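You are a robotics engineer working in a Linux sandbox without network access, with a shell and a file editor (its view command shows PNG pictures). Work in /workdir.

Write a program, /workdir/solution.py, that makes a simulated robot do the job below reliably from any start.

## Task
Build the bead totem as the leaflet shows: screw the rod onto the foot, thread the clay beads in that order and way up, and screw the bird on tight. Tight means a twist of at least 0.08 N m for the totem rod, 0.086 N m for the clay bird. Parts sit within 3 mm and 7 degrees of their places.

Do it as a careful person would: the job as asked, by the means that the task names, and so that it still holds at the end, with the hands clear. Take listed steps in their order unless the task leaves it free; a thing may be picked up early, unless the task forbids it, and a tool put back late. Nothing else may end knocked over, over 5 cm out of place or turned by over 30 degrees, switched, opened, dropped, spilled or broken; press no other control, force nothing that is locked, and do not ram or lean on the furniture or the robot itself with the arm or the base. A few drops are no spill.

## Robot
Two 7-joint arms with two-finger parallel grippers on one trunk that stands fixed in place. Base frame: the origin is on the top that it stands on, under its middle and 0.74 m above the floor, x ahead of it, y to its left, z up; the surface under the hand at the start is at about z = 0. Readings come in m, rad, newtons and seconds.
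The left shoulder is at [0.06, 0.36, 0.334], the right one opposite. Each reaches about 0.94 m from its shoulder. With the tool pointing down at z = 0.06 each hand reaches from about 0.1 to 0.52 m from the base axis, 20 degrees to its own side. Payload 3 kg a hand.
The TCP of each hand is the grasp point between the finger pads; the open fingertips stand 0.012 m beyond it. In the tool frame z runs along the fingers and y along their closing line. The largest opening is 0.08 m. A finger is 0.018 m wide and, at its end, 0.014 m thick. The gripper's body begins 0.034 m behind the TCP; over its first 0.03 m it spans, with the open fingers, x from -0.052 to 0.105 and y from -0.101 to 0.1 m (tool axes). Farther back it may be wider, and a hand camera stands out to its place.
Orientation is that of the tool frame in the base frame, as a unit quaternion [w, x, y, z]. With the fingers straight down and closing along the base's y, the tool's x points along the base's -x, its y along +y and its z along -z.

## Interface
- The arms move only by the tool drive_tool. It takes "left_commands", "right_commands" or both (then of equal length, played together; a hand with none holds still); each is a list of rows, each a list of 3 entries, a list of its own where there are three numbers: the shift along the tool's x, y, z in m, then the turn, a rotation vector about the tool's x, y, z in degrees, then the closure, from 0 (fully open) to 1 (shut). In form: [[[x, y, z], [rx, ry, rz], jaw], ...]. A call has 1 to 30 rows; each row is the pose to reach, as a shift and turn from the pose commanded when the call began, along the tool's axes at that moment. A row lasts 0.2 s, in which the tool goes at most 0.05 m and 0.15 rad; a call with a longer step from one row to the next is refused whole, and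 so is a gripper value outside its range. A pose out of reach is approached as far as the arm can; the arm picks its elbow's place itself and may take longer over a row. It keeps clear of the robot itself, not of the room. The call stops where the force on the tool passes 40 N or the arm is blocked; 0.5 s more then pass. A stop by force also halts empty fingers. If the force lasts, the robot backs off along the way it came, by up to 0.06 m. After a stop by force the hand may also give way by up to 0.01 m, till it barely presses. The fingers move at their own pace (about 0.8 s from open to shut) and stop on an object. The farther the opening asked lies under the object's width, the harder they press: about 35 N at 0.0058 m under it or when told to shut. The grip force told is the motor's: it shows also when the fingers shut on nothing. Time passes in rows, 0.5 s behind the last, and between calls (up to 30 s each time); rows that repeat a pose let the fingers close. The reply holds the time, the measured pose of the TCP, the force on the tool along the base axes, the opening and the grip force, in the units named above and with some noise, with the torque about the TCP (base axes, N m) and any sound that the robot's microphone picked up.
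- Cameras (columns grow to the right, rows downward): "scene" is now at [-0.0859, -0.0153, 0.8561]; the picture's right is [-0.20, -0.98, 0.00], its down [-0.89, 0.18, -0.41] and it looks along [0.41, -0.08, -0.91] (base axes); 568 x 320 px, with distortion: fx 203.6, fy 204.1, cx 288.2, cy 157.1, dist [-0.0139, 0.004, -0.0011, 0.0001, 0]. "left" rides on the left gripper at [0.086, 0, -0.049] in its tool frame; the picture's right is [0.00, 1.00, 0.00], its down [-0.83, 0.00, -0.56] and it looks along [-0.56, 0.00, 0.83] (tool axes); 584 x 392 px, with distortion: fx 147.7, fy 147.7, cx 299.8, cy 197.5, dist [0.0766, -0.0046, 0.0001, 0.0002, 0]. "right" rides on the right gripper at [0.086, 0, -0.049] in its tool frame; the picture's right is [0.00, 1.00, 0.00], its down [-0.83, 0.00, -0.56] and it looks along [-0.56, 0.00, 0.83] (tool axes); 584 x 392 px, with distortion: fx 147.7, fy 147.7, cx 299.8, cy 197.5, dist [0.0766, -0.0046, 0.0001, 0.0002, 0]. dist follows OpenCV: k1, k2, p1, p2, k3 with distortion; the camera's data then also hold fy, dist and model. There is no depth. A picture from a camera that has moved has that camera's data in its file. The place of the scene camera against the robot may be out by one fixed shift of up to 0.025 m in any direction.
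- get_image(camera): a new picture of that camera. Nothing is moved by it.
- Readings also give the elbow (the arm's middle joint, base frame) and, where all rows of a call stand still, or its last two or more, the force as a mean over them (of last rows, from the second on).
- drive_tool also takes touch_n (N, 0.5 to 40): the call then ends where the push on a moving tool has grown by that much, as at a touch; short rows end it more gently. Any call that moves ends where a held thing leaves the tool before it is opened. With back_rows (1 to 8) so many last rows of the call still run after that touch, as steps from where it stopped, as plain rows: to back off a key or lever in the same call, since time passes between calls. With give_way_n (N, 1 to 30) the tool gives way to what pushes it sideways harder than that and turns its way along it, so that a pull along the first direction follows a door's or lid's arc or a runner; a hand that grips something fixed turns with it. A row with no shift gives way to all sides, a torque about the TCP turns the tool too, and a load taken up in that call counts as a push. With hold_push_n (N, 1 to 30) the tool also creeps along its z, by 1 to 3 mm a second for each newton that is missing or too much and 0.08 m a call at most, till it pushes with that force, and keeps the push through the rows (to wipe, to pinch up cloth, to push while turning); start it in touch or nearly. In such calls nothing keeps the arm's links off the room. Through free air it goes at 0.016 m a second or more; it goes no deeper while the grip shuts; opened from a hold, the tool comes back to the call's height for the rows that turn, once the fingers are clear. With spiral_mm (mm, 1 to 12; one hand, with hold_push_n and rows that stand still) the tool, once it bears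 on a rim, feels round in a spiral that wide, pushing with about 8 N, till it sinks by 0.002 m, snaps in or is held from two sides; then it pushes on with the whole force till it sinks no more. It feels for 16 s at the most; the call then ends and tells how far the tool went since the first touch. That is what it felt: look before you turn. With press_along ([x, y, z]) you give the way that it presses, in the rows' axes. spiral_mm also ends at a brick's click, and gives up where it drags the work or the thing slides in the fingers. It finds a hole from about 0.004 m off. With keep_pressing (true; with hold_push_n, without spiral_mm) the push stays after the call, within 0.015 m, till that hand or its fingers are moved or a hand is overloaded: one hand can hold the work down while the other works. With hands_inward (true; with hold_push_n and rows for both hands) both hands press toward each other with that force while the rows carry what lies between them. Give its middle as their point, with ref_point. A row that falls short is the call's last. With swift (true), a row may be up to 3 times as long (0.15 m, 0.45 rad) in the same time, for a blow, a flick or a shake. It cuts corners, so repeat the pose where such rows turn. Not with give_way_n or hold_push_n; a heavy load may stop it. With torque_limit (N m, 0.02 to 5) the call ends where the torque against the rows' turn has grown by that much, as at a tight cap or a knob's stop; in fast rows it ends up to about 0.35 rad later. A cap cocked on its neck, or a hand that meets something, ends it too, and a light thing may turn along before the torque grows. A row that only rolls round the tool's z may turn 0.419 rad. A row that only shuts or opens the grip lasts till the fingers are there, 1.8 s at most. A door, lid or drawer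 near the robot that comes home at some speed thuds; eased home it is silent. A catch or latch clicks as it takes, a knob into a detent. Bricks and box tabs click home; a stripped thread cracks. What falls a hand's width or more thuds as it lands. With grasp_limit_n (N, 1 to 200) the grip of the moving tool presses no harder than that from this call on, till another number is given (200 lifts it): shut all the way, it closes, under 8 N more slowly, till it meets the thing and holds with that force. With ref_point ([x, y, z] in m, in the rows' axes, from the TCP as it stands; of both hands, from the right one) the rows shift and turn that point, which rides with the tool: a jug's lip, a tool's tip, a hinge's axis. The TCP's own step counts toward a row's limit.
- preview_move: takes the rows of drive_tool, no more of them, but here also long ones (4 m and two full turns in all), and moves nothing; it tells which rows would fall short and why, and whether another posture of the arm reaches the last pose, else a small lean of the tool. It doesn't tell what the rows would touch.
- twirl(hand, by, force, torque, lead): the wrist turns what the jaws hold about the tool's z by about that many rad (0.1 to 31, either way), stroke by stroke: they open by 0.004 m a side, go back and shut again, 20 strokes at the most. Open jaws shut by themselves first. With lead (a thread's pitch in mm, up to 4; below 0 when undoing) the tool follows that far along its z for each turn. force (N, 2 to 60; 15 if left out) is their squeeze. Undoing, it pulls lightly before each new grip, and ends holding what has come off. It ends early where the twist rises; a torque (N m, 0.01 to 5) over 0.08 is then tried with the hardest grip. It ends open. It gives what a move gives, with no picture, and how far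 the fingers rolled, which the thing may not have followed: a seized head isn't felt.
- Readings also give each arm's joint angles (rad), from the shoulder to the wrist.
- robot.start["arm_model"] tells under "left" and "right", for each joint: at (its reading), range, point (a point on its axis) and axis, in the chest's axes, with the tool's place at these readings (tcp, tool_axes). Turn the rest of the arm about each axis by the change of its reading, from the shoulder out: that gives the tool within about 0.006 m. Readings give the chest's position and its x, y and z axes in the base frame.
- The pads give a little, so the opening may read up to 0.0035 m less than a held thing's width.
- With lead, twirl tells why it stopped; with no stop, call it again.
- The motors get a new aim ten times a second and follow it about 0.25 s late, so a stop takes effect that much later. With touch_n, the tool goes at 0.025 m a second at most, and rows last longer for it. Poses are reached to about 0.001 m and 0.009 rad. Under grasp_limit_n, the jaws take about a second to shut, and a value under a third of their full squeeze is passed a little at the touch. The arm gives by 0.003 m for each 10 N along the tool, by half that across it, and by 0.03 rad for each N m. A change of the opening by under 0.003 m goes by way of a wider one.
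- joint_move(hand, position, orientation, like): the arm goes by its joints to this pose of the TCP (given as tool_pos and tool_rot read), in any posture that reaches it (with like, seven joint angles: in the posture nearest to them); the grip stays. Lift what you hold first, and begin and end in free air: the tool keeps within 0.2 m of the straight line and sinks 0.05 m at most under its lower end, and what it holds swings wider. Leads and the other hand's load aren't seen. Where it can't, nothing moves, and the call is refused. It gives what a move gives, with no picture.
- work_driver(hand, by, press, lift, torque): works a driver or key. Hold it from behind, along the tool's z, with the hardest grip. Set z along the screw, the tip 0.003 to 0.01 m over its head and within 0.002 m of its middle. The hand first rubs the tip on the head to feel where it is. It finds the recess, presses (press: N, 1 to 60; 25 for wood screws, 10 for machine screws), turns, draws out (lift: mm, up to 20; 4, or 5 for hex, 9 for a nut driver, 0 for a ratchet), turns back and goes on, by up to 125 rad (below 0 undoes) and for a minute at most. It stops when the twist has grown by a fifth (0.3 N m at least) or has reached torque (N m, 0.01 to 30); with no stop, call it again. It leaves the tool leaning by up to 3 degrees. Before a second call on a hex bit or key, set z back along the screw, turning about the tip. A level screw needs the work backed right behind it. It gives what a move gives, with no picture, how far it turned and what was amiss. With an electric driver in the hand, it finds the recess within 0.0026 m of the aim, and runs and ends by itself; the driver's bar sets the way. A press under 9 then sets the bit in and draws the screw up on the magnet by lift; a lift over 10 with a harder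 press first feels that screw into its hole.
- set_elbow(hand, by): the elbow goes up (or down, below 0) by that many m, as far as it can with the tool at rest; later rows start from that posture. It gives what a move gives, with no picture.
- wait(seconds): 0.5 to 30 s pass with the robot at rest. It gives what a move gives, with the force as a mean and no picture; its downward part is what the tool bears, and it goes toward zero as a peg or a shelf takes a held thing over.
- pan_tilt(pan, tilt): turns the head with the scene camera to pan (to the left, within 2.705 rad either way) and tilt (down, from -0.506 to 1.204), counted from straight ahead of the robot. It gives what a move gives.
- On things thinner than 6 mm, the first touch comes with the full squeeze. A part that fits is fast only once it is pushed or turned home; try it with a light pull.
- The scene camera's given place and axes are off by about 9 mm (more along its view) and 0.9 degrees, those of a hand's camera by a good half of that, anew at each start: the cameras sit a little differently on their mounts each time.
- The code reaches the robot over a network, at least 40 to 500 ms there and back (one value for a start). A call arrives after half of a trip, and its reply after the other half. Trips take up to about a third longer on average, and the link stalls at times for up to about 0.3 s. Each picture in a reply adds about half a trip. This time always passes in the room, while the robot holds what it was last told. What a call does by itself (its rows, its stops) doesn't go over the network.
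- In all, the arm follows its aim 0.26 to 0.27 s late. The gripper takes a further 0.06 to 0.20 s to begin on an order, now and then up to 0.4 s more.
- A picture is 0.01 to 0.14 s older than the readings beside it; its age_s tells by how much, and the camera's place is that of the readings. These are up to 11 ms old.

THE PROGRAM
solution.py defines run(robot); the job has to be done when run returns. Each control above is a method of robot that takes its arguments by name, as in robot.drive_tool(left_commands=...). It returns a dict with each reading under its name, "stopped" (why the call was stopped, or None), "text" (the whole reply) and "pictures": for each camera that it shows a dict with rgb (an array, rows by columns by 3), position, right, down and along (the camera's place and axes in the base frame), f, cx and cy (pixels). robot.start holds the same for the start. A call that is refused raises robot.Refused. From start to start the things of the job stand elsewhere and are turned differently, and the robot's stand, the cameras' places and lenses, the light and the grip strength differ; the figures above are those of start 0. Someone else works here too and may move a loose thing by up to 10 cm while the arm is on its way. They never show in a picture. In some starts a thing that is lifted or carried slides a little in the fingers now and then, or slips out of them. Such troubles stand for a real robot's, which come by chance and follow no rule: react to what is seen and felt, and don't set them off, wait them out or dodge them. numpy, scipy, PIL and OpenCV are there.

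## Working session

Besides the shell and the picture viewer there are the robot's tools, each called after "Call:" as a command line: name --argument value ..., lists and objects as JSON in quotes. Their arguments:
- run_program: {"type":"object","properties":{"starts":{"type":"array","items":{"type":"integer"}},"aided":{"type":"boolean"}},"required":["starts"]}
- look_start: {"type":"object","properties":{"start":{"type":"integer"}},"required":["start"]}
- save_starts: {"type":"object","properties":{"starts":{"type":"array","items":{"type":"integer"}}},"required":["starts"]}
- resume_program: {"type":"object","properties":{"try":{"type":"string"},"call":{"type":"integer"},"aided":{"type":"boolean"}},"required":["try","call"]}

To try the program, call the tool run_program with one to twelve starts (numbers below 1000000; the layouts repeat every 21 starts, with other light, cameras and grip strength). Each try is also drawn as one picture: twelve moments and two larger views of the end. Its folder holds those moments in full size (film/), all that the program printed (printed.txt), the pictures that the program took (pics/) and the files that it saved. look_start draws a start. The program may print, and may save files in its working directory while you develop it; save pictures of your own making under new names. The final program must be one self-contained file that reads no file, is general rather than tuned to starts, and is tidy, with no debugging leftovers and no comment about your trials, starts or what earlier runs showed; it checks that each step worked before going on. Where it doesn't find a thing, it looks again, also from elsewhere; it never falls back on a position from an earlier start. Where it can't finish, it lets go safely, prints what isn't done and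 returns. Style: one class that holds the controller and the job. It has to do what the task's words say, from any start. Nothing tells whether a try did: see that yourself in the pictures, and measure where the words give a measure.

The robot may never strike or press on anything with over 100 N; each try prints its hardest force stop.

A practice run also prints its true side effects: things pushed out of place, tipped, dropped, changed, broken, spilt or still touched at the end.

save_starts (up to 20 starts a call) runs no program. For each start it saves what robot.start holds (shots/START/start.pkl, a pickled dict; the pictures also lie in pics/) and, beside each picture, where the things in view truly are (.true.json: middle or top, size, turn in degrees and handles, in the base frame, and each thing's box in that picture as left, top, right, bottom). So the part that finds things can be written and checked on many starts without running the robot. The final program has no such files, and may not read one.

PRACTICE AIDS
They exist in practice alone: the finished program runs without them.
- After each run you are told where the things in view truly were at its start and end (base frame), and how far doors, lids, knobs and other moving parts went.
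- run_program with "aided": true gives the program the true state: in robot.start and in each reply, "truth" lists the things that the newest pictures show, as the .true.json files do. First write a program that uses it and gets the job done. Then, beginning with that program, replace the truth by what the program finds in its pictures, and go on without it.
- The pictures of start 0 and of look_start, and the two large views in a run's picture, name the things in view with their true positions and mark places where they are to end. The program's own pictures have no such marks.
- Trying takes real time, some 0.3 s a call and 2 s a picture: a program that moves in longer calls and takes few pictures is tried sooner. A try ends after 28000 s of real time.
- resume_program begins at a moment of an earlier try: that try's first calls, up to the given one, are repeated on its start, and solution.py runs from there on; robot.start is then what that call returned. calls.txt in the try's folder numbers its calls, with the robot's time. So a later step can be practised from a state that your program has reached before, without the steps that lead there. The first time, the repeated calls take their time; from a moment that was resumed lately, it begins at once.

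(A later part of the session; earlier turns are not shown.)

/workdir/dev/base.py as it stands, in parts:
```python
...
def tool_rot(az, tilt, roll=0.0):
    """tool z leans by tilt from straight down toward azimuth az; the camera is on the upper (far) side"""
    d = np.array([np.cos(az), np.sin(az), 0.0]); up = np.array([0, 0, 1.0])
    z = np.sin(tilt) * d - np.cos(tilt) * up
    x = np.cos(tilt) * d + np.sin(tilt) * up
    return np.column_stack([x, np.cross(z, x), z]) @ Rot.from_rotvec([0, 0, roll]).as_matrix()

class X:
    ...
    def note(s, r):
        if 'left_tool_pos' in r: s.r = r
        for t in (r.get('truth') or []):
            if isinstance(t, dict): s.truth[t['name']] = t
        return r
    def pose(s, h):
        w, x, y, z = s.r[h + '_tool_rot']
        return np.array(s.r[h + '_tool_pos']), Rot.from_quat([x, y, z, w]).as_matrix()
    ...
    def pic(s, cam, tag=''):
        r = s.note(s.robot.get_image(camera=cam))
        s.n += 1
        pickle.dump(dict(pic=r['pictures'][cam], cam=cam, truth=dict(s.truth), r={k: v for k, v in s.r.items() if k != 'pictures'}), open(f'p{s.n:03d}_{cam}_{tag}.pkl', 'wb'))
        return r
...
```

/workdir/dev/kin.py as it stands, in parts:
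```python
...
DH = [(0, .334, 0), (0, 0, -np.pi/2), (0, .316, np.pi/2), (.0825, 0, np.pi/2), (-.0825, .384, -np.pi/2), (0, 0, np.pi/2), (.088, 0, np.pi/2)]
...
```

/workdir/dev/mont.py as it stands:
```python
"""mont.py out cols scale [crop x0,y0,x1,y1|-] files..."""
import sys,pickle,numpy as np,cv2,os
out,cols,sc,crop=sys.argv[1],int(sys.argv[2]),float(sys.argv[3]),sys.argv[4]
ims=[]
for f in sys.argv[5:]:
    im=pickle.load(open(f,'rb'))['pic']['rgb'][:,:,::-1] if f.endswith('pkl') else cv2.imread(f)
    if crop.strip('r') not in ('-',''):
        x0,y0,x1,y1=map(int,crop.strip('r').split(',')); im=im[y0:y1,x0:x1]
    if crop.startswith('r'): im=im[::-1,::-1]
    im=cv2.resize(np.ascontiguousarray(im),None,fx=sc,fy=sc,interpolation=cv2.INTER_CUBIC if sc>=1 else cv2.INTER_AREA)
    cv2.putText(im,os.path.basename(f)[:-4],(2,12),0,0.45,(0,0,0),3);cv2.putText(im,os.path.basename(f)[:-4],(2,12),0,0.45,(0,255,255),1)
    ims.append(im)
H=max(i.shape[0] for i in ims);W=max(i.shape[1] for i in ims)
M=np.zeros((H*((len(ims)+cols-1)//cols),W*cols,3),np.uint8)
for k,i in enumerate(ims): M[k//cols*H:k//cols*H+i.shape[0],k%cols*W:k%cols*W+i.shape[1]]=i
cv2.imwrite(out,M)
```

Call:
resume_program --try "005_start0" --call 24 --aided true

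```text
start 0: the program ran to its end; ended at 338 s after 94 calls; force stops 0; side effects: none; picture: runs/006_start0/film.png
truly, at the start (base frame, m): clay drum bead middle [0.269, -0.339, 0.01], turned 97.0 degrees; clay ball bead middle [0.191, 0.116, 0.015], turned 81.0 degrees; clay flower bead middle [0.148, -0.237, 0.008], turned 179.0 degrees; clay bowl bead middle [0.112, -0.041, 0.011], turned 98.0 degrees; clay barrel bead middle [0.408, -0.116, 0.009], turned -161.0 degrees; clay block bead middle [0.507, -0.358, 0.01], turned -150.0 degrees; clay wheel bead middle [0.435, -0.201, 0.008], turned 75.0 degrees; clay cone bead middle [0.325, -0.546, 0.012], turned -18.0 degrees; totem rod middle [0.32, -0.44, 0.107], turned 180.0 degrees; clay bird middle [0.399, 0.064, 0.023], turned 11.0 degrees; leaflet middle [0.592, -0.079, 0.133], turned -89.0 degrees; totem foot middle [0.28, -0.15, 0.022], turned -90.0 degrees
truly, at the end (base frame, m): clay drum bead middle [0.269, -0.339, 0.01], turned 97.0 degrees; clay ball bead middle [0.278, -0.151, 0.063], turned 79.0 degrees; clay flower bead middle [0.148, -0.237, 0.008], turned 179.0 degrees; clay bowl bead middle [0.112, -0.041, 0.011], turned 98.0 degrees; clay barrel bead middle [0.408, -0.116, 0.009], turned -161.0 degrees; clay block bead middle [0.507, -0.358, 0.01], turned -150.0 degrees; clay wheel bead middle [0.278, -0.151, 0.086], turned 63.0 degrees; clay cone bead middle [0.325, -0.546, 0.012], turned -18.0 degrees; totem rod middle [0.278, -0.151, 0.128], turned 81.0 degrees; clay bird middle [0.399, 0.064, 0.023], turned 11.0 degrees; totem foot middle [0.278, -0.151, 0.022], turned -98.0 degrees; leaflet middle [0.605, -0.074, 0.133], turned -92.0 degrees
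> 320.8 {'hardest press of base, trunk or arm so far': '39 N', 'stops so far': 5}
 t 320.8 p [0.4159, -0.1287, 0.0631] F [0.2, -0.2, 0.4] M [-0.02, -0.01, 0.02] open 0.0 20.3 q [-1.571, -0.707, 2.515, 1.993, 0.74, 0.62, 0.988] 
   T clay barrel bead [0.408, -0.116, 0.009] yaw -161.0 tilt 0 [0.0, 0.018] 
   >> 322.7 {'hardest press of base, trunk or arm so far': '39 N', 'stops so far': 5}
   >> wait 324.9 {'hardest press of base, trunk or arm so far': '39 N', 'stops so far': 5}
[0.09, -0.07, 0.16]
   >> 326.7 {'hardest press of base, trunk or arm so far': '39 N', 'stops so far': 5}
   >> 328.0 {'hardest press of base, trunk or arm so far': '39 N', 'stops so far': 5}
      fine 1.56 0.0028
   >> 329.4 {'hardest press of base, trunk or arm so far': '39 N', 'stops so far': 5}
      fine 1.1 0.0028
   >> 330.7 {'hardest press of base, trunk or arm so far': '39 N', 'stops so far': 5}
      fine 0.33 0.0063
   >> 332.1 {'hardest press of base, trunk or arm so far': '39 N', 'stops so far': 5}
 t 332.1 p [0.2778, -0.152, 0.2402] F [-0.6, -0.1, 0.5] M [-0.03, 0.0, -0.02] open 0.0 20.6 q [-1.063, -0.225, 2.206, 2.143, 0.237, 0.881, 1.524] 
   T clay barrel bead [0.408, -0.116, 0.009] yaw -161.0 tilt 0 [0.0, 0.018] 
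   >> 333.8 {'stopped': "stopped in row 3 (left hand): the force on the tool changed by as much as was asked; the commanded pose now lies on the row's line, as far along as the tool got", 'hardest press of base, trunk or arm so far': '39 N', 'stops so far': 5, 'stopped in row 3 (left hand)': "the force on the tool changed by as much as was asked; the commanded pose now lies on the row's line, as far along as the tool got"}
 t 333.8 p [0.278, -0.1521, 0.2352] F [-0.4, 0.1, 1.1] M [-0.01, 0.03, 0.02] open 0.0 20.5 q [-1.063, -0.237, 2.206, 2.145, 0.253, 0.873, 1.513] stopped in row 3 (left hand): the force on the tool changed by as much as was asked; the commanded pose now lies on the row's line, as far along as the tool got
   T clay barrel bead [0.408, -0.116, 0.009] yaw -161.0 tilt 0 [0.0, 0.018] 
   T totem rod [0.278, -0.151, 0.128] yaw 81.0 tilt 0 [0.032, 0.223] 
   >> 336.4 {'hardest press of base, trunk or arm so far': '39 N', 'stops so far': 5}
   T clay barrel bead [0.408, -0.116, 0.009] yaw -161.0 tilt 0 [0.0, 0.018] 
   >> 337.7 {'hardest press of base, trunk or arm so far': '39 N', 'stops so far': 5}
   T clay barrel bead [0.408, -0.116, 0.009] yaw -161.0 tilt 0 [0.0, 0.018] 
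   T totem rod [0.278, -0.151, 0.128] yaw 81.0 tilt 0 [0.032, 0.223]
```

```bash
cd /workdir; R=$(ls -d runs/* | tail -1); cut -c1-260 $R/printed.txt; ls $R
```

```text
 t 206.0 p [0.3599, -0.3094, 0.1694] F [0.4, 0.2, -0.9] M [-0.02, -0.06, -0.02] open 0.0796 0.0 q [0.255, -0.127, -0.421, 2.724, 0.625, 1.157, -2.649] 
 t 213.3 p [0.1911, 0.1164, 0.2704] F [-0.1, 0.5, 0.0] M [0.02, -0.01, -0.01] open 0.0802 0.0 q [0.569, -0.953, 0.543, 2.937, 0.482, 1.134, 1.21] 
      fine 3.22 0.0043
      fine 0.73 0.0043
      fine 0.6 0.0108
 t 226.1 p [0.1904, 0.1162, 0.016] F [-0.9, 0.1, 0.7] M [0.02, 0.04, 0.0] open 0.0392 5.2 q [-0.457, -0.792, 2.063, 2.845, 1.744, 0.693, 0.487] 
   T clay ball bead [0.19, 0.116, 0.015] yaw 81.0 tilt 0 [0.0, 0.03] 
   >> wait 230.7 {}
[0.13, -0.07, -0.47]
      fine 5.1 0.0016
      fine 0.99 0.0016
      fine 0.59 0.0016
 t 238.6 p [0.2793, -0.1507, 0.2428] F [-0.1, 0.2, -1.0] M [-0.02, -0.01, -0.01] open 0.0392 5.0 q [-0.663, -0.693, 1.688, 2.096, 0.792, 1.103, 1.154] 
   T clay ball bead [0.279, -0.151, 0.242] yaw 81.0 tilt 0 [0.227, 0.257] 
 t 241.7 p [0.2783, -0.151, 0.1997] F [0.7, -0.2, -0.2] M [-0.05, -0.01, 0.03] open 0.0392 4.3 q [-0.724, -0.728, 1.791, 2.122, 0.86, 1.031, 1.127] 
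   T clay ball bead [0.278, -0.151, 0.199] yaw 81.0 tilt 0 [0.184, 0.214] 
   T totem rod [0.278, -0.151, 0.128] yaw 81.0 tilt 0 [0.032, 0.223] 
 t 244.7 p [0.2793, -0.15, 0.1984] F [-1.3, -0.1, -0.6] M [-0.02, 0.0, 0.01] open 0.0392 4.1 q [-0.983, -0.541, 1.941, 2.119, 1.087, 1.173, 0.881] 
   T clay ball bead [0.278, -0.15, 0.198] yaw 81.0 tilt 2 [0.181, 0.214] 
   T totem rod [0.278, -0.151, 0.128] yaw 81.0 tilt 0 [0.032, 0.223] 
 t 247.3 p [0.2798, -0.1499, 0.1981] F [-3.2, 2.2, 1.5] M [-0.05, -0.05, -0.01] open 0.0392 4.8 q [-1.314, -0.552, 2.129, 2.075, 1.339, 1.504, 0.675] 
   T clay ball bead [0.278, -0.151, 0.197] yaw 81.0 tilt 3 [0.181, 0.214] 
   T totem rod [0.278, -0.151, 0.128] yaw 81.0 tilt 0 [0.032, 0.223] 
 t 250.0 p [0.28, -0.1495, 0.198] F [-0.5, 0.1, 1.6] M [-0.04, -0.02, 0.02] open 0.0392 4.5 q [-1.614, -0.677, 2.318, 2.005, 1.552, 1.904, 0.555] 
   T clay ball bead [0.278, -0.15, 0.198] yaw 80.0 tilt 3 [0.181, 0.215] 
   T totem rod [0.278, -0.151, 0.128] yaw 81.0 tilt 0 [0.032, 0.223] 
 t 253.8 p [0.2805, -0.1494, 0.0736] F [-3.0, 1.2, 0.7] M [0.01, -0.06, -0.01] open 0.0392 4.4 q [-1.719, -0.956, 2.449, 1.885, 1.651, 1.906, 0.412] 
   T clay ball bead [0.278, -0.151, 0.074] yaw 79.0 tilt 2 [0.058, 0.09] 
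   T totem rod [0.278, -0.151, 0.128] yaw 81.0 tilt 0 [0.032, 0.223] 
   T clay ball bead [0.278, -0.15, 0.063] yaw 79.0 tilt 0 [0.048, 0.078] 
   T clay ball bead [0.278, -0.15, 0.063] yaw 79.0 tilt 0 [0.048, 0.078] 
   T totem rod [0.278, -0.151, 0.128] yaw 81.0 tilt 0 [0.032, 0.223] 
 t 262.1 p [0.435, -0.2013, 0.2695] F [-1.0, 0.0, -0.1] M [0.02, 0.0, 0.0] open 0.0793 0.0 q [-1.44, -0.634, 2.232, 1.597, 0.531, 1.176, 1.199] 
      fine 1.33 0.002
      fine 0.97 0.002
      fine 0.32 0.002
 t 273.5 p [0.435, -0.2011, 0.0134] F [-0.2, -0.6, 0.5] M [0.0, -0.04, 0.0] open 0.0438 4.0 q [-1.588, -1.025, 2.475, 1.6, 0.805, 0.817, 1.068] 
   T clay wheel bead [0.435, -0.201, 0.008] yaw 75.0 tilt 0 [0.0, 0.016] 
   >> wait 278.1 {}
[-0.01, 0.14, -0.45]
      fine 1.33 0.0072
      fine 0.94 0.002
      fine 1.02 0.002
 t 285.5 p [0.278, -0.1513, 0.2401] F [-0.3, 0.5, -0.2] M [0.04, -0.01, -0.03] open 0.0438 4.2 q [-0.93, -0.279, 2.059, 2.14, 0.326, 0.899, 1.463] 
   T clay wheel bead [0.278, -0.151, 0.235] yaw 75.0 tilt 1 [0.226, 0.243] 
 t 288.6 p [0.2783, -0.1515, 0.2022] F [-1.1, 0.9, -1.0] M [-0.01, 0.02, 0.02] open 0.0438 4.3 q [-0.981, -0.367, 2.121, 2.162, 0.426, 0.827, 1.396] 
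   T clay wheel bead [0.278, -0.151, 0.197] yaw 74.0 tilt 0 [0.189, 0.205] 
   T totem rod [0.278, -0.151, 0.128] yaw 81.0 tilt 0 [0.032, 0.223] 
 t 291.6 p [0.2801, -0.15, 0.2008] F [-0.5, 0.3, 0.0] M [0.02, 0.0, -0.02] open 0.0438 4.2 q [-1.288, -0.316, 2.309, 2.145, 0.852, 0.984, 1.009] 
   T clay wheel bead [0.278, -0.151, 0.196] yaw 73.0 tilt 5 [0.185, 0.206] 
   T totem rod [0.278, -0.151, 0.128] yaw 81.0 tilt 0 [0.032, 0.223] 
 t 294.3 p [0.2819, -0.1488, 0.1986] F [0.6, -0.1, -0.7] M [0.0, -0.01, 0.0] open 0.0437 3.6 q [-1.538, -0.424, 2.395, 2.079, 1.213, 1.368, 0.712] 
   T clay wheel bead [0.278, -0.151, 0.195] yaw 70.0 tilt 5 [0.184, 0.206] 
   T totem rod [0.278, -0.151, 0.128] yaw 81.0 tilt 0 [0.032, 0.223] 
 t 296.9 p [0.2828, -0.148, 0.1959] F [0.1, -0.1, -0.2] M [0.02, -0.03, 0.01] open 0.0435 2.9 q [-1.758, -0.613, 2.482, 1.997, 1.471, 1.82, 0.557] 
   T clay wheel bead [0.278, -0.151, 0.195] yaw 65.0 tilt 5 [0.185, 0.205] 
   T totem rod [0.278, -0.151, 0.128] yaw 81.0 tilt 0 [0.032, 0.223] 
 t 300.4 p [0.2835, -0.1484, 0.0893] F [-1.3, 3.1, 1.9] M [0.04, 0.04, -0.03] open 0.0429 2.2 q [-1.77, -0.89, 2.499, 1.895, 1.588, 1.866, 0.428] 
   T clay wheel bead [0.278, -0.151, 0.087] yaw 64.0 tilt 2 [0.078, 0.096] 
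   T totem rod [0.278, -0.151, 0.128] yaw 81.0 tilt 0 [0.032, 0.223] 
   T clay wheel bead [0.278, -0.151, 0.086] yaw 63.0 tilt 0 [0.078, 0.094] 
   T clay wheel bead [0.278, -0.151, 0.086] yaw 63.0 tilt 0 [0.078, 0.094] 
   T totem rod [0.278, -0.151, 0.128] yaw 81.0 tilt 0 [0.032, 0.223] 
 t 309.1 p [0.4079, -0.116, 0.27] F [-0.4, -0.1, -0.6] M [0.03, -0.03, 0.02] open 0.08 0.1 q [-1.33, -0.302, 2.211, 1.986, 0.286, 0.991, 1.269] 
   >> 311.3 {'stopped': 'stopped in row 7 (left hand): the arm was blocked; the commanded pose is now the measured one', 'stops so far': 1, 'stopped in row 7 (left hand)': 'the arm was blocked; the commanded pose is now the measured one'}
   >> 312.5 {'stopped': 'stopped in row 2 (left hand): the arm was blocked (forearm on something outside); the commanded pose is now the measured one', 'hardest press of base, trunk or arm so far': '37 N', 'stops so far': 2, 'stopped in row 2 (left hand)': 'th
      fine 51.65 0.0148
   >> 313.5 {'stopped': 'stopped in row 2 (left hand): the arm was blocked (forearm on something outside); the commanded pose is now the measured one', 'hardest press of base, trunk or arm so far': '39 N', 'stops so far': 3, 'stopped in row 2 (left hand)': 'th
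      fine 50.76 0.0288
   >> 314.6 {'stopped': 'stopped in row 2 (left hand): the arm was blocked (forearm on something outside); the commanded pose is now the measured one', 'hardest press of base, trunk or arm so far': '39 N', 'stops so far': 4, 'stopped in row 2 (left hand)': 'th
      fine 51.34 0.0448
   >> 315.7 {'stopped': 'stopped in row 2 (left hand): the arm was blocked (forearm on something outside); the commanded pose is now the measured one', 'hardest press of base, trunk or arm so far': '39 N', 'stops so far': 5, 'stopped in row 2 (left hand)': 'th
   >> 320.8 {'hardest press of base, trunk or arm so far': '39 N', 'stops so far': 5}
 t 320.8 p [0.4159, -0.1287, 0.0631] F [0.2, -0.2, 0.4] M [-0.02, -0.01, 0.02] open 0.0 20.3 q [-1.571, -0.707, 2.515, 1.993, 0.74, 0.62, 0.988] 
   T clay barrel bead [0.408, -0.116, 0.009] yaw -161.0 tilt 0 [0.0, 0.018] 
   >> 322.7 {'hardest press of base, trunk or arm so far': '39 N', 'stops so far': 5}
   >> wait 324.9 {'hardest press of base, trunk or arm so far': '39 N', 'stops so far': 5}
[0.09, -0.07, 0.16]
   >> 326.7 {'hardest press of base, trunk or arm so far': '39 N', 'stops so far': 5}
   >> 328.0 {'hardest press of base, trunk or arm so far': '39 N', 'stops so far': 5}
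      fine 1.56 0.0028
   >> 329.4 {'hardest press of base, trunk or arm so far': '39 N', 'stops so far': 5}
      fine 1.1 0.0028
   >> 330.7 {'hardest press of base, trunk or arm so far': '39 N', 'stops so far': 5}
      fine 0.33 0.0063
   >> 332.1 {'hardest press of base, trunk or arm so far': '39 N', 'stops so far': 5}
 t 332.1 p [0.2778, -0.152, 0.2402] F [-0.6, -0.1, 0.5] M [-0.03, 0.0, -0.02] open 0.0 20.6 q [-1.063, -0.225, 2.206, 2.143, 0.237, 0.881, 1.524] 
   T clay barrel bead [0.408, -0.116, 0.009] yaw -161.0 tilt 0 [0.0, 0.018] 
   >> 333.8 {'stopped': "stopped in row 3 (left hand): the force on the tool changed by as much as was asked; the commanded pose now lies on the row's line, as far along as the tool got", 'hardest press of base, trunk or arm so far': '39 N', 'stops so far': 5,
 t 333.8 p [0.278, -0.1521, 0.2352] F [-0.4, 0.1, 1.1] M [-0.01, 0.03, 0.02] open 0.0 20.5 q [-1.063, -0.237, 2.206, 2.145, 0.253, 0.873, 1.513] stopped in row 3 (left hand): the force on the tool changed by as much as was asked; the commanded pose now lies on
   T clay barrel bead [0.408, -0.116, 0.009] yaw -161.0 tilt 0 [0.0, 0.018] 
   T totem rod [0.278, -0.151, 0.128] yaw 81.0 tilt 0 [0.032, 0.223] 
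   >> 336.4 {'hardest press of base, trunk or arm so far': '39 N', 'stops so far': 5}
   T clay barrel bead [0.408, -0.116, 0.009] yaw -161.0 tilt 0 [0.0, 0.018] 
   >> 337.7 {'hardest press of base, trunk or arm so far': '39 N', 'stops so far': 5}
   T clay barrel bead [0.408, -0.116, 0.009] yaw -161.0 tilt 0 [0.0, 0.018] 
   T totem rod [0.278, -0.151, 0.128] yaw 81.0 tilt 0 [0.032, 0.223] 
calls.txt
film
film.png
p001_scene_.pkl
p002_right_.pkl
p003_left_at.pkl
p004_left_over.pkl
p005_left_on.pkl
p006_right_on.pkl
p007_right_tilt.pkl
p008_right_tilt.pkl
p009_right_tilt.pkl
p010_left_tilt.pkl
p011_right_down.pkl
p012_left_down.pkl
p013_right_off.pkl
p014_left_at.pkl
p015_left_over.pkl
p016_left_on.pkl
p017_right_on.pkl
p018_right_tilt.pkl
p019_right_tilt.pkl
p020_right_tilt.pkl
p021_left_tilt.pkl
p022_right_down.pkl
p023_left_down.pkl
p024_right_off.pkl
p025_left_at.pkl
p026_left_over.pkl
p027_left_on.pkl
p028_right_on.pkl
p029_right_off.pkl
pics
printed.txt
solution.py
```

```bash
cd /workdir
R=runs/006_start0; python3 dev/mont.py v/a.png 4 1.5 r150,100,450,392 $R/p00[3-5]* $R/p010* $R/p006* $R/p009* $R/p011* $R/p012* $R/p014* $R/p015*  $R/p022* $R/p023*
```

```text
(no output)
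```

View /workdir/v/a.png

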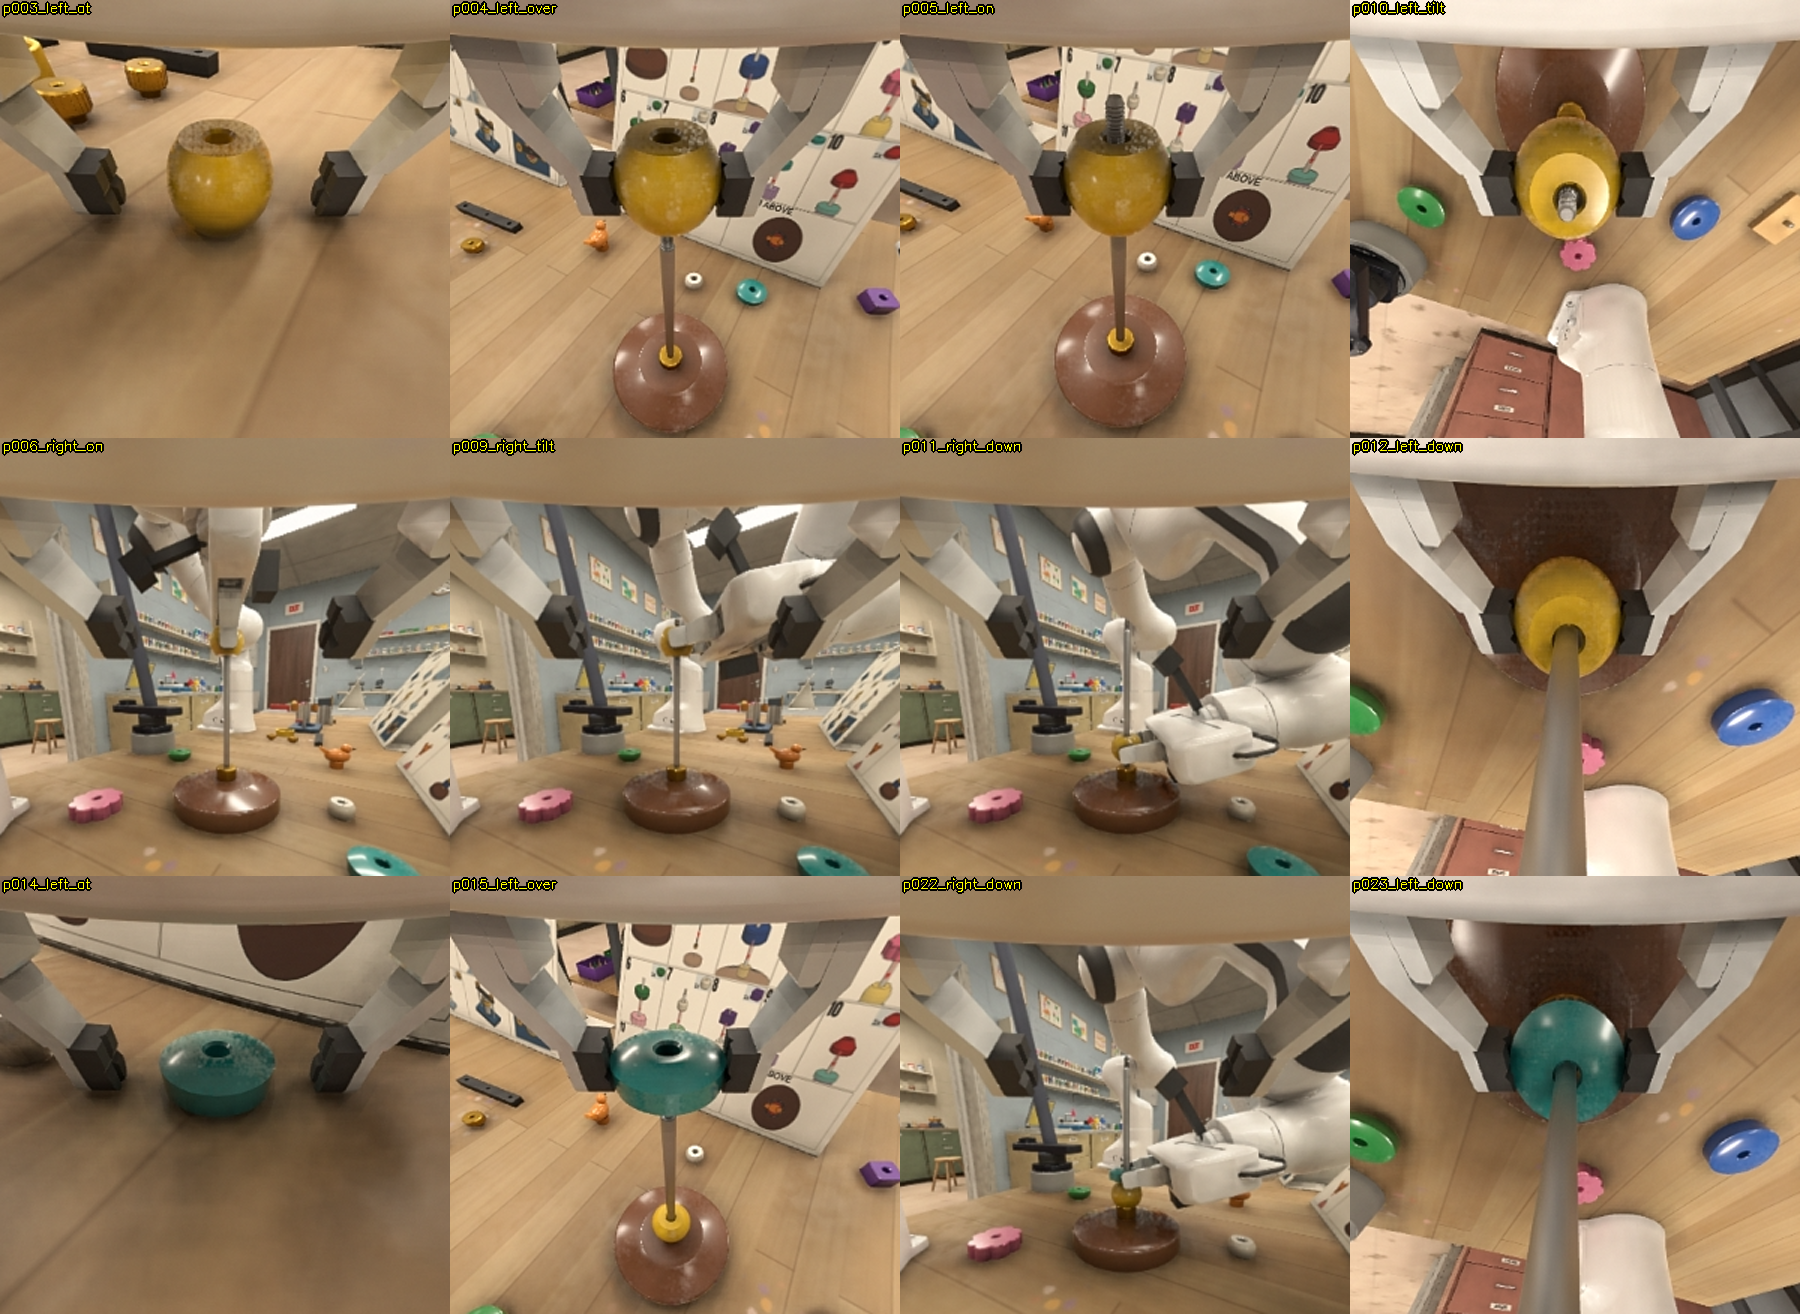

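```bash
cd /workdir; cat >> dev/base.py <<'EOF'
    def both(s, goals, hold=3):
        P = {h: s.pose(h) for h in goals}; dw = {h: (P[h][1].T @ (np.array(g[0]) - P[h][0]), Rot.from_matrix(P[h][1].T @ g[1]).as_rotvec()) for h, g in goals.items()}
        n = int(max(max(1, np.ceil(np.linalg.norm(d) / .045), np.ceil(np.linalg.norm(w) / .14)) for d, w in dw.values()))
        kw = {h + '_commands': [[(d * min(k, n) / n).tolist(), np.degrees(w * min(k, n) / n).tolist(), s.jaw[h]] for k in range(1, n + 1 + hold)] for h, (d, w) in dw.items()}
        q0 = {h: s.r[h + '_joint angles'] for h in goals}; t0 = s.r['clock']
        r = s.note(s.robot.drive_tool(**kw)); s.cmd = {}
        for h in goals: print('MOVE', [h, q0[h], r[h + '_joint angles'], n, hold, round(r['clock'] - t0, 1), round(float(np.linalg.norm(s.pose(h)[0] - goals[h][0])), 4)], r['stopped'] or '')
EOF
cat > dev/e4.py <<'EOF'
def run(robot):
    s = X(robot)
    s.both({h: (s.pose(h)[0] * [1, 1, 0] + [0, 0, .36], s.pose(h)[1]) for h in ('left', 'right')}, 0)
    for x, y, z, az, tilt in [(.42, .36, .33, 180, 15), (.36, .17, .30, 180, -10), (.30, .15, .30, 135, 35), (.33, .16, .28, 80, 0), (.38, .17, .32, 15, 20), (.42, .36, .30, 50, 10)]:
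        s.both({h: ([x, m * y, z], tool_rot(m * np.radians(az), np.radians(tilt))) for h, m in (('left', 1), ('right', -1))})
        s.pic('left', 'sv'); s.pic('right', 'sv')
    s.pic('scene')
EOF
cat dev/kin.py dev/base.py dev/e4.py > solution.py
```

```text
(no output)
```

Call:
run_program --starts '[0,1,3,6]' --aided true

```text
start 0: the program ran to its end; ended at 24 s after 20 calls; force stops 0; side effects: none; picture: runs/007_start0/film.png
truly, at the start (base frame, m): clay drum bead middle [0.269, -0.339, 0.01], turned 97.0 degrees; clay ball bead middle [0.191, 0.116, 0.015], turned 81.0 degrees; clay flower bead middle [0.148, -0.237, 0.008], turned 179.0 degrees; clay bowl bead middle [0.112, -0.041, 0.011], turned 98.0 degrees; clay barrel bead middle [0.408, -0.116, 0.009], turned -161.0 degrees; clay block bead middle [0.507, -0.358, 0.01], turned -150.0 degrees; clay wheel bead middle [0.435, -0.201, 0.008], turned 75.0 degrees; clay cone bead middle [0.325, -0.546, 0.012], turned -18.0 degrees; totem rod middle [0.32, -0.44, 0.107], turned 180.0 degrees; clay bird middle [0.399, 0.064, 0.023], turned 11.0 degrees; leaflet middle [0.592, -0.079, 0.133], turned -89.0 degrees; totem foot middle [0.28, -0.15, 0.022], turned -90.0 degrees
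truly, at the end (base frame, m): clay drum bead middle [0.269, -0.339, 0.01], turned 97.0 degrees; clay ball bead middle [0.191, 0.116, 0.015], turned 81.0 degrees; clay flower bead middle [0.148, -0.237, 0.008], turned 179.0 degrees; clay bowl bead middle [0.112, -0.041, 0.011], turned 98.0 degrees; clay barrel bead middle [0.408, -0.116, 0.009], turned -161.0 degrees; clay block bead middle [0.507, -0.358, 0.01], turned -150.0 degrees; clay wheel bead middle [0.435, -0.201, 0.008], turned 75.0 degrees; clay cone bead middle [0.325, -0.546, 0.012], turned -18.0 degrees; totem rod middle [0.32, -0.44, 0.107], turned 180.0 degrees; clay bird middle [0.399, 0.064, 0.023], turned 11.0 degrees; leaflet middle [0.589, 0.47, 0.133], turned -90.0 degrees; wick bridge middle [0.35, 0.285, 0.006], turned -86.0 degrees; mold foot middle [0.29, 0.47, 0.059], turned -90.0 degrees; mold collar middle [0.245, 0.33, 0.009], turned -90.0 degrees; thumb nut middle [0.288, 0.235, 0.008], turned -180.0 degrees; thumb nut middle [0.225, 0.245, 0.008], turned -180.0 degrees
MOVE ['left', [-0.023, 0.55, 0.873, 1.71, -0.466, 1.103, 0.995], [-0.019, 0.463, 0.904, 1.557, -0.372, 1.304, 0.932], 3, 0, 1.2, 0.0019] 
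MOVE ['right', [0.042, -1.019, -0.422, 2.834, -0.37, 1.302, -0.087], [0.051, -1.028, -0.391, 2.763, -0.339, 1.381, -0.093], 3, 0, 1.2, 0.0004] 
MOVE ['left', [-0.019, 0.463, 0.904, 1.557, -0.372, 1.304, 0.932], [-0.565, -0.478, 0.51, 2.463, 0.195, 1.372, -0.201], 10, 3, 3.4, 0.0025] 
MOVE ['right', [0.051, -1.028, -0.391, 2.763, -0.339, 1.381, -0.093], [0.286, -0.429, -0.258, 2.463, -0.094, 1.354, 0.099], 10, 3, 3.4, 0.0016] 
MOVE ['left', [-0.565, -0.478, 0.51, 2.463, 0.195, 1.372, -0.201], [-0.176, -0.888, 0.784, 2.78, 0.623, 0.995, 0.105], 5, 3, 3.0, 0.0022] 
MOVE ['right', [0.286, -0.429, -0.258, 2.463, -0.094, 1.354, 0.099], [0.475, -0.675, 0.134, 2.808, -0.01, 0.859, 0.593], 5, 3, 3.0, 0.005] 
MOVE ['left', [-0.176, -0.888, 0.784, 2.78, 0.623, 0.995, 0.105], [0.768, -0.25, -0.024, 2.393, -0.031, 1.611, -0.026], 8, 3, 4.8, 0.0041] 
MOVE ['right', [0.475, -0.675, 0.134, 2.808, -0.01, 0.859, 0.593], [0.66, -0.257, 0.068, 2.412, -0.023, 1.593, -0.061], 8, 3, 4.8, 0.0044] 
MOVE ['left', [0.768, -0.25, -0.024, 2.393, -0.031, 1.611, -0.026], [0.883, -0.63, -0.253, 2.793, -0.183, 0.972, -0.963], 9, 3, 3.8, 0.0009] 
MOVE ['right', [0.66, -0.257, 0.068, 2.412, -0.023, 1.593, -0.061], [0.805, -0.623, -0.171, 2.796, -0.119, 0.962, -1.012], 9, 3, 3.8, 0.0012] 
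MOVE ['left', [0.883, -0.63, -0.253, 2.793, -0.183, 0.972, -0.963], [0.979, -0.684, -0.337, 2.758, -0.634, 0.929, -1.824], 9, 3, 3.8, 0.0004] 
MOVE ['right', [0.805, -0.623, -0.171, 2.796, -0.119, 0.962, -1.012], [0.88, -0.67, -0.25, 2.768, -0.565, 0.895, -1.88], 9, 3, 3.8, 0.0012] 
MOVE ['left', [0.979, -0.684, -0.337, 2.758, -0.634, 0.929, -1.824], [0.667, -0.721, -0.595, 2.738, -0.632, 1.028, -1.761], 5, 3, 3.0, 0.0021] 
MOVE ['right', [0.88, -0.67, -0.25, 2.768, -0.565, 0.895, -1.88], [0.576, -0.686, -0.517, 2.744, -0.572, 0.993, -1.812], 5, 3, 3.0, 0.0029]

start 1: the program ran to its end; ended at 25 s after 20 calls; force stops 0; side effects: none; picture: runs/007_start1/film.png
truly, at the start (base frame, m): clay drum bead middle [0.348, -0.319, 0.01], turned -1.0 degrees; clay ball bead middle [0.393, -0.237, 0.015], turned -110.0 degrees; clay bowl bead middle [0.299, 0.087, 0.011], turned 5.0 degrees; clay barrel bead middle [0.132, 0.004, 0.009], turned -107.0 degrees; clay block bead middle [0.081, -0.176, 0.01], turned -4.0 degrees; clay wheel bead middle [0.133, 0.114, 0.008], turned 125.0 degrees; clay cone bead middle [0.422, -0.077, 0.012], turned 129.0 degrees; totem rod middle [0.32, -0.44, 0.107], turned 180.0 degrees; clay bird middle [0.427, 0.104, 0.023], turned -22.0 degrees; leaflet middle [0.599, -0.203, 0.133], turned -88.0 degrees; totem foot middle [0.28, -0.15, 0.022], turned -90.0 degrees
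truly, at the end (base frame, m): clay drum bead middle [0.348, -0.319, 0.01], turned -1.0 degrees; clay ball bead middle [0.393, -0.237, 0.015], turned -110.0 degrees; clay flower bead middle [0.217, -0.387, 0.008], turned -33.0 degrees; clay bowl bead middle [0.299, 0.087, 0.011], turned 5.0 degrees; clay barrel bead middle [0.132, 0.004, 0.009], turned -107.0 degrees; clay block bead middle [0.081, -0.176, 0.01], turned -4.0 degrees; clay wheel bead middle [0.133, 0.114, 0.008], turned 125.0 degrees; clay cone bead middle [0.422, -0.077, 0.012], turned 129.0 degrees; totem rod middle [0.32, -0.44, 0.107], turned 180.0 degrees; clay bird middle [0.427, 0.104, 0.023], turned -22.0 degrees; leaflet middle [0.589, 0.47, 0.133], turned -90.0 degrees; wick bridge middle [0.35, 0.285, 0.006], turned -86.0 degrees; leaflet middle [0.599, -0.203, 0.133], turned -88.0 degrees; mold foot middle [0.29, 0.47, 0.059], turned -90.0 degrees; mold collar middle [0.245, 0.33, 0.009], turned -90.0 degrees; thumb nut middle [0.288, 0.235, 0.008], turned -180.0 degrees
MOVE ['left', [0.553, 0.258, 0.07, 1.796, -0.021, 1.087, 0.63], [0.55, 0.225, 0.073, 1.705, -0.017, 1.213, 0.628], 2, 0, 1.1, 0.0013] 
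MOVE ['right', [-0.342, -0.347, 0.023, 2.534, 0.009, 0.956, -0.326], [-0.339, -0.414, 0.017, 2.431, 0.007, 1.124, -0.326], 2, 0, 1.1, 0.0014] 
MOVE ['left', [0.55, 0.225, 0.073, 1.705, -0.017, 1.213, 0.628], [0.232, -0.415, -0.216, 2.454, -0.072, 1.36, 0.072], 9, 3, 3.2, 0.0021] 
MOVE ['right', [-0.339, -0.414, 0.017, 2.431, 0.007, 1.124, -0.326], [-0.216, -0.421, 0.201, 2.459, 0.07, 1.358, -0.068], 9, 3, 3.2, 0.001] 
MOVE ['left', [0.232, -0.415, -0.216, 2.454, -0.072, 1.36, 0.072], [0.435, -0.665, 0.173, 2.813, 0.014, 0.846, 0.569], 5, 3, 3.2, 0.0017] 
MOVE ['right', [-0.216, -0.421, 0.201, 2.459, 0.07, 1.358, -0.068], [0.065, -0.756, 0.557, 2.796, 0.374, 0.897, 0.3], 5, 3, 3.2, 0.0021] 
MOVE ['left', [0.435, -0.665, 0.173, 2.813, 0.014, 0.846, 0.569], [1.227, -0.293, -0.457, 2.409, -0.108, 1.607, 0.07], 8, 3, 4.4, 0.0029] 
MOVE ['right', [0.065, -0.756, 0.557, 2.796, 0.374, 0.897, 0.3], [0.145, -0.307, 0.555, 2.405, 0.072, 1.611, -0.169], 8, 3, 4.4, 0.0028] 
MOVE ['left', [1.227, -0.293, -0.457, 2.409, -0.108, 1.607, 0.07], [1.248, -0.73, -0.614, 2.772, -0.457, 1.054, -0.738], 9, 3, 4.1, 0.001] 
MOVE ['right', [0.145, -0.307, 0.555, 2.405, 0.072, 1.611, -0.169], [0.389, -0.632, 0.253, 2.793, 0.182, 0.972, -1.255], 9, 3, 4.1, 0.0008] 
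MOVE ['left', [1.248, -0.73, -0.614, 2.772, -0.457, 1.054, -0.738], [1.347, -0.822, -0.658, 2.733, -0.892, 1.112, -1.641], 9, 3, 4.1, 0.0013] 
MOVE ['right', [0.389, -0.632, 0.253, 2.793, 0.182, 0.972, -1.255], [0.494, -0.661, 0.134, 2.791, -0.264, 0.798, -2.103], 9, 3, 4.1, 0.001] 
MOVE ['left', [1.347, -0.822, -0.658, 2.733, -0.892, 1.112, -1.641], [1.005, -0.948, -0.864, 2.705, -0.888, 1.257, -1.552], 5, 3, 3.2, 0.0019] 
MOVE ['right', [0.494, -0.661, 0.134, 2.791, -0.264, 0.798, -2.103], [0.173, -0.613, -0.122, 2.768, -0.272, 0.897, -2.039], 5, 3, 3.2, 0.0018]

start 3: the program ran to its end; ended at 23 s after 20 calls; force stops 0; side effects: none; picture: runs/007_start3/film.png
truly, at the start (base frame, m): clay drum bead middle [0.29, -0.102, 0.01], turned -122.0 degrees; clay ball bead middle [0.147, 0.135, 0.015], turned 21.0 degrees; clay flower bead middle [0.138, -0.043, 0.008], turned -133.0 degrees; clay bowl bead middle [0.055, 0.16, 0.011], turned 160.0 degrees; clay barrel bead middle [0.356, -0.052, 0.009], turned 89.0 degrees; clay block bead middle [0.377, -0.33, 0.01], turned 170.0 degrees; clay wheel bead middle [0.283, 0.212, 0.008], turned 4.0 degrees; clay cone bead middle [0.186, -0.308, 0.012], turned 140.0 degrees; totem rod middle [0.32, -0.24, 0.107], turned 180.0 degrees; clay bird middle [0.359, 0.333, 0.023], turned -92.0 degrees; leaflet middle [0.595, -0.029, 0.133], turned -87.0 degrees; totem foot middle [0.28, 0.05, 0.022], turned -90.0 degrees
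truly, at the end (base frame, m): clay drum bead middle [0.29, -0.102, 0.01], turned -122.0 degrees; clay ball bead middle [0.147, 0.135, 0.015], turned 21.0 degrees; clay flower bead middle [0.138, -0.043, 0.008], turned -133.0 degrees; clay bowl bead middle [0.055, 0.16, 0.011], turned 160.0 degrees; clay barrel bead middle [0.356, -0.052, 0.009], turned 89.0 degrees; clay block bead middle [0.377, -0.33, 0.01], turned 170.0 degrees; clay wheel bead middle [0.283, 0.212, 0.008], turned 4.0 degrees; clay cone bead middle [0.186, -0.308, 0.012], turned 140.0 degrees; totem rod middle [0.32, -0.24, 0.107], turned 180.0 degrees; clay bird middle [0.359, 0.333, 0.023], turned -92.0 degrees; thumb nut middle [0.288, 0.435, 0.008], turned -180.0 degrees; wick bridge middle [0.35, 0.485, 0.006], turned -86.0 degrees; thumb nut middle [0.225, 0.445, 0.008], turned -180.0 degrees; mold collar middle [0.245, 0.53, 0.009], turned -90.0 degrees; leaflet middle [0.589, 0.67, 0.133], turned -90.0 degrees; leaflet middle [0.595, -0.029, 0.133], turned -87.0 degrees
MOVE ['left', [0.351, 0.009, 0.112, 2.028, -0.002, 1.105, 0.463], [0.351, -0.007, 0.112, 2.005, 0.0, 1.143, 0.461], 2, 0, 1.1, 0.0016] 
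MOVE ['right', [0.017, -0.211, 0.077, 2.417, 0.019, 0.935, 0.08], [0.017, -0.284, 0.072, 2.311, 0.023, 1.114, 0.077], 2, 0, 1.1, 0.0018] 
MOVE ['left', [0.351, -0.007, 0.112, 2.005, 0.0, 1.143, 0.461], [0.145, -0.414, -0.133, 2.461, -0.051, 1.354, 0.047], 7, 3, 2.7, 0.0007] 
MOVE ['right', [0.017, -0.284, 0.072, 2.311, 0.023, 1.114, 0.077], [-0.014, -0.403, 0.014, 2.45, 0.002, 1.361, -0.007], 7, 3, 2.7, 0.002] 
MOVE ['left', [0.145, -0.414, -0.133, 2.461, -0.051, 1.354, 0.047], [0.344, -0.675, 0.265, 2.808, 0.098, 0.841, 0.508], 5, 3, 3.1, 0.0023] 
MOVE ['right', [-0.014, -0.403, 0.014, 2.45, 0.002, 1.361, -0.007], [0.227, -0.705, 0.389, 2.806, 0.209, 0.859, 0.424], 5, 3, 3.1, 0.0018] 
MOVE ['left', [0.344, -0.675, 0.265, 2.808, 0.098, 0.841, 0.508], [1.019, -0.272, -0.269, 2.407, -0.073, 1.607, 0.014], 8, 3, 4.4, 0.001] 
MOVE ['right', [0.227, -0.705, 0.389, 2.806, 0.209, 0.859, 0.424], [0.36, -0.276, 0.36, 2.409, 0.04, 1.6, -0.119], 8, 3, 4.4, 0.0018] 
MOVE ['left', [1.019, -0.272, -0.269, 2.407, -0.073, 1.607, 0.014], [1.091, -0.667, -0.454, 2.78, -0.33, 1.007, -0.838], 9, 3, 3.8, 0.0017] 
MOVE ['right', [0.36, -0.276, 0.36, 2.409, 0.04, 1.6, -0.119], [0.552, -0.613, 0.087, 2.791, 0.054, 0.962, -1.155], 9, 3, 3.8, 0.0013] 
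MOVE ['left', [1.091, -0.667, -0.454, 2.78, -0.33, 1.007, -0.838], [1.19, -0.749, -0.531, 2.742, -0.782, 1.023, -1.719], 9, 3, 3.9, 0.0019] 
MOVE ['right', [0.552, -0.613, 0.087, 2.791, 0.054, 0.962, -1.155], [0.648, -0.658, -0.023, 2.786, -0.386, 0.824, -2.012], 9, 3, 3.9, 0.0004] 
MOVE ['left', [1.19, -0.749, -0.531, 2.742, -0.782, 1.023, -1.719], [0.862, -0.843, -0.763, 2.728, -0.778, 1.145, -1.648], 5, 3, 3.1, 0.0039] 
MOVE ['right', [0.648, -0.658, -0.023, 2.786, -0.386, 0.824, -2.012], [0.337, -0.639, -0.283, 2.759, -0.389, 0.939, -1.95], 5, 3, 3.1, 0.0016]

start 6: the program ran to its end; ended at 19 s after 20 calls; force stops 0; side effects: none; picture: runs/007_start6/film.png
truly, at the start (base frame, m): clay drum bead middle [0.286, 0.037, 0.01], turned 170.0 degrees; clay ball bead middle [0.09, -0.097, 0.015], turned 90.0 degrees; clay flower bead middle [0.115, -0.226, 0.008], turned -126.0 degrees; clay bowl bead middle [0.19, 0.102, 0.011], turned 160.0 degrees; clay barrel bead middle [0.213, 0.007, 0.009], turned -157.0 degrees; clay block bead middle [0.341, -0.108, 0.01], turned 13.0 degrees; clay wheel bead middle [0.352, 0.142, 0.008], turned 29.0 degrees; clay cone bead middle [0.249, -0.222, 0.012], turned 41.0 degrees; totem rod middle [0.27, -0.39, 0.107], turned 180.0 degrees; clay bird middle [0.103, 0.048, 0.023], turned -50.0 degrees; leaflet middle [0.533, -0.139, 0.133], turned -93.0 degrees
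truly, at the end (base frame, m): clay drum bead middle [0.286, 0.037, 0.01], turned 170.0 degrees; clay ball bead middle [0.09, -0.097, 0.015], turned 90.0 degrees; clay flower bead middle [0.115, -0.226, 0.008], turned -126.0 degrees; clay bowl bead middle [0.19, 0.102, 0.011], turned 160.0 degrees; clay barrel bead middle [0.213, 0.007, 0.009], turned -157.0 degrees; clay block bead middle [0.341, -0.108, 0.01], turned 13.0 degrees; clay wheel bead middle [0.352, 0.142, 0.008], turned 29.0 degrees; clay cone bead middle [0.249, -0.222, 0.012], turned 41.0 degrees; totem rod middle [0.27, -0.39, 0.107], turned 180.0 degrees; clay bird middle [0.103, 0.048, 0.023], turned -50.0 degrees; leaflet middle [0.539, 0.52, 0.133], turned -90.0 degrees; wick bridge middle [0.3, 0.335, 0.006], turned -86.0 degrees; leaflet middle [0.533, -0.139, 0.133], turned -93.0 degrees; thumb nut middle [0.238, 0.285, 0.008], turned -180.0 degrees; mold collar middle [0.195, 0.38, 0.009], turned -90.0 degrees; mold foot middle [0.24, 0.52, 0.059], turned -90.0 degrees
MOVE ['left', [0.539, 0.283, 0.073, 1.702, -0.023, 1.157, 0.618], [0.538, 0.264, 0.075, 1.648, -0.021, 1.23, 0.616], 1, 0, 1.3, 0.0007] 
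MOVE ['right', [-0.117, -0.569, 0.003, 2.651, 0.002, 1.059, -0.113], [-0.115, -0.602, 0.002, 2.574, 0.002, 1.171, -0.113], 1, 0, 1.3, 0.0006] 
MOVE ['left', [0.538, 0.264, 0.075, 1.648, -0.021, 1.23, 0.616], [0.22, -0.415, -0.202, 2.459, -0.07, 1.354, 0.066], 9, 3, 3.0, 0.0015] 
MOVE ['right', [-0.115, -0.602, 0.002, 2.574, 0.002, 1.171, -0.113], [-0.08, -0.408, 0.073, 2.459, 0.024, 1.353, -0.021], 9, 3, 3.0, 0.0007] 
MOVE ['left', [0.22, -0.415, -0.202, 2.459, -0.07, 1.354, 0.066], [0.421, -0.663, 0.19, 2.808, 0.023, 0.843, 0.567], 5, 3, 2.4, 0.0011] 
MOVE ['right', [-0.08, -0.408, 0.073, 2.459, 0.024, 1.353, -0.021], [0.18, -0.719, 0.436, 2.805, 0.257, 0.869, 0.384], 5, 3, 2.4, 0.0014] 
MOVE ['left', [0.421, -0.663, 0.19, 2.808, 0.023, 0.843, 0.567], [1.037, -0.272, -0.284, 2.409, -0.075, 1.606, 0.019], 8, 3, 3.5, 0.0003] 
MOVE ['right', [0.18, -0.719, 0.436, 2.805, 0.257, 0.869, 0.384], [0.302, -0.286, 0.414, 2.409, 0.045, 1.602, -0.131], 8, 3, 3.5, 0.0004] 
MOVE ['left', [1.037, -0.272, -0.284, 2.409, -0.075, 1.606, 0.019], [1.103, -0.672, -0.469, 2.779, -0.34, 1.011, -0.836], 9, 3, 3.2, 0.0007] 
MOVE ['right', [0.302, -0.286, 0.414, 2.409, 0.045, 1.602, -0.131], [0.515, -0.618, 0.126, 2.794, 0.093, 0.962, -1.187], 9, 3, 3.2, 0.0006] 
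MOVE ['left', [1.103, -0.672, -0.469, 2.779, -0.34, 1.011, -0.836], [1.185, -0.749, -0.525, 2.749, -0.784, 1.014, -1.714], 9, 3, 3.1, 0.0009] 
MOVE ['right', [0.515, -0.618, 0.126, 2.794, 0.093, 0.962, -1.187], [0.588, -0.654, 0.037, 2.787, -0.342, 0.813, -2.051], 9, 3, 3.1, 0.0007] 
MOVE ['left', [1.185, -0.749, -0.525, 2.749, -0.784, 1.014, -1.714], [0.866, -0.836, -0.761, 2.717, -0.78, 1.15, -1.641], 5, 3, 2.4, 0.0012] 
MOVE ['right', [0.588, -0.654, 0.037, 2.787, -0.342, 0.813, -2.051], [0.276, -0.632, -0.222, 2.765, -0.347, 0.923, -1.976], 5, 3, 2.4, 0.0012]
```

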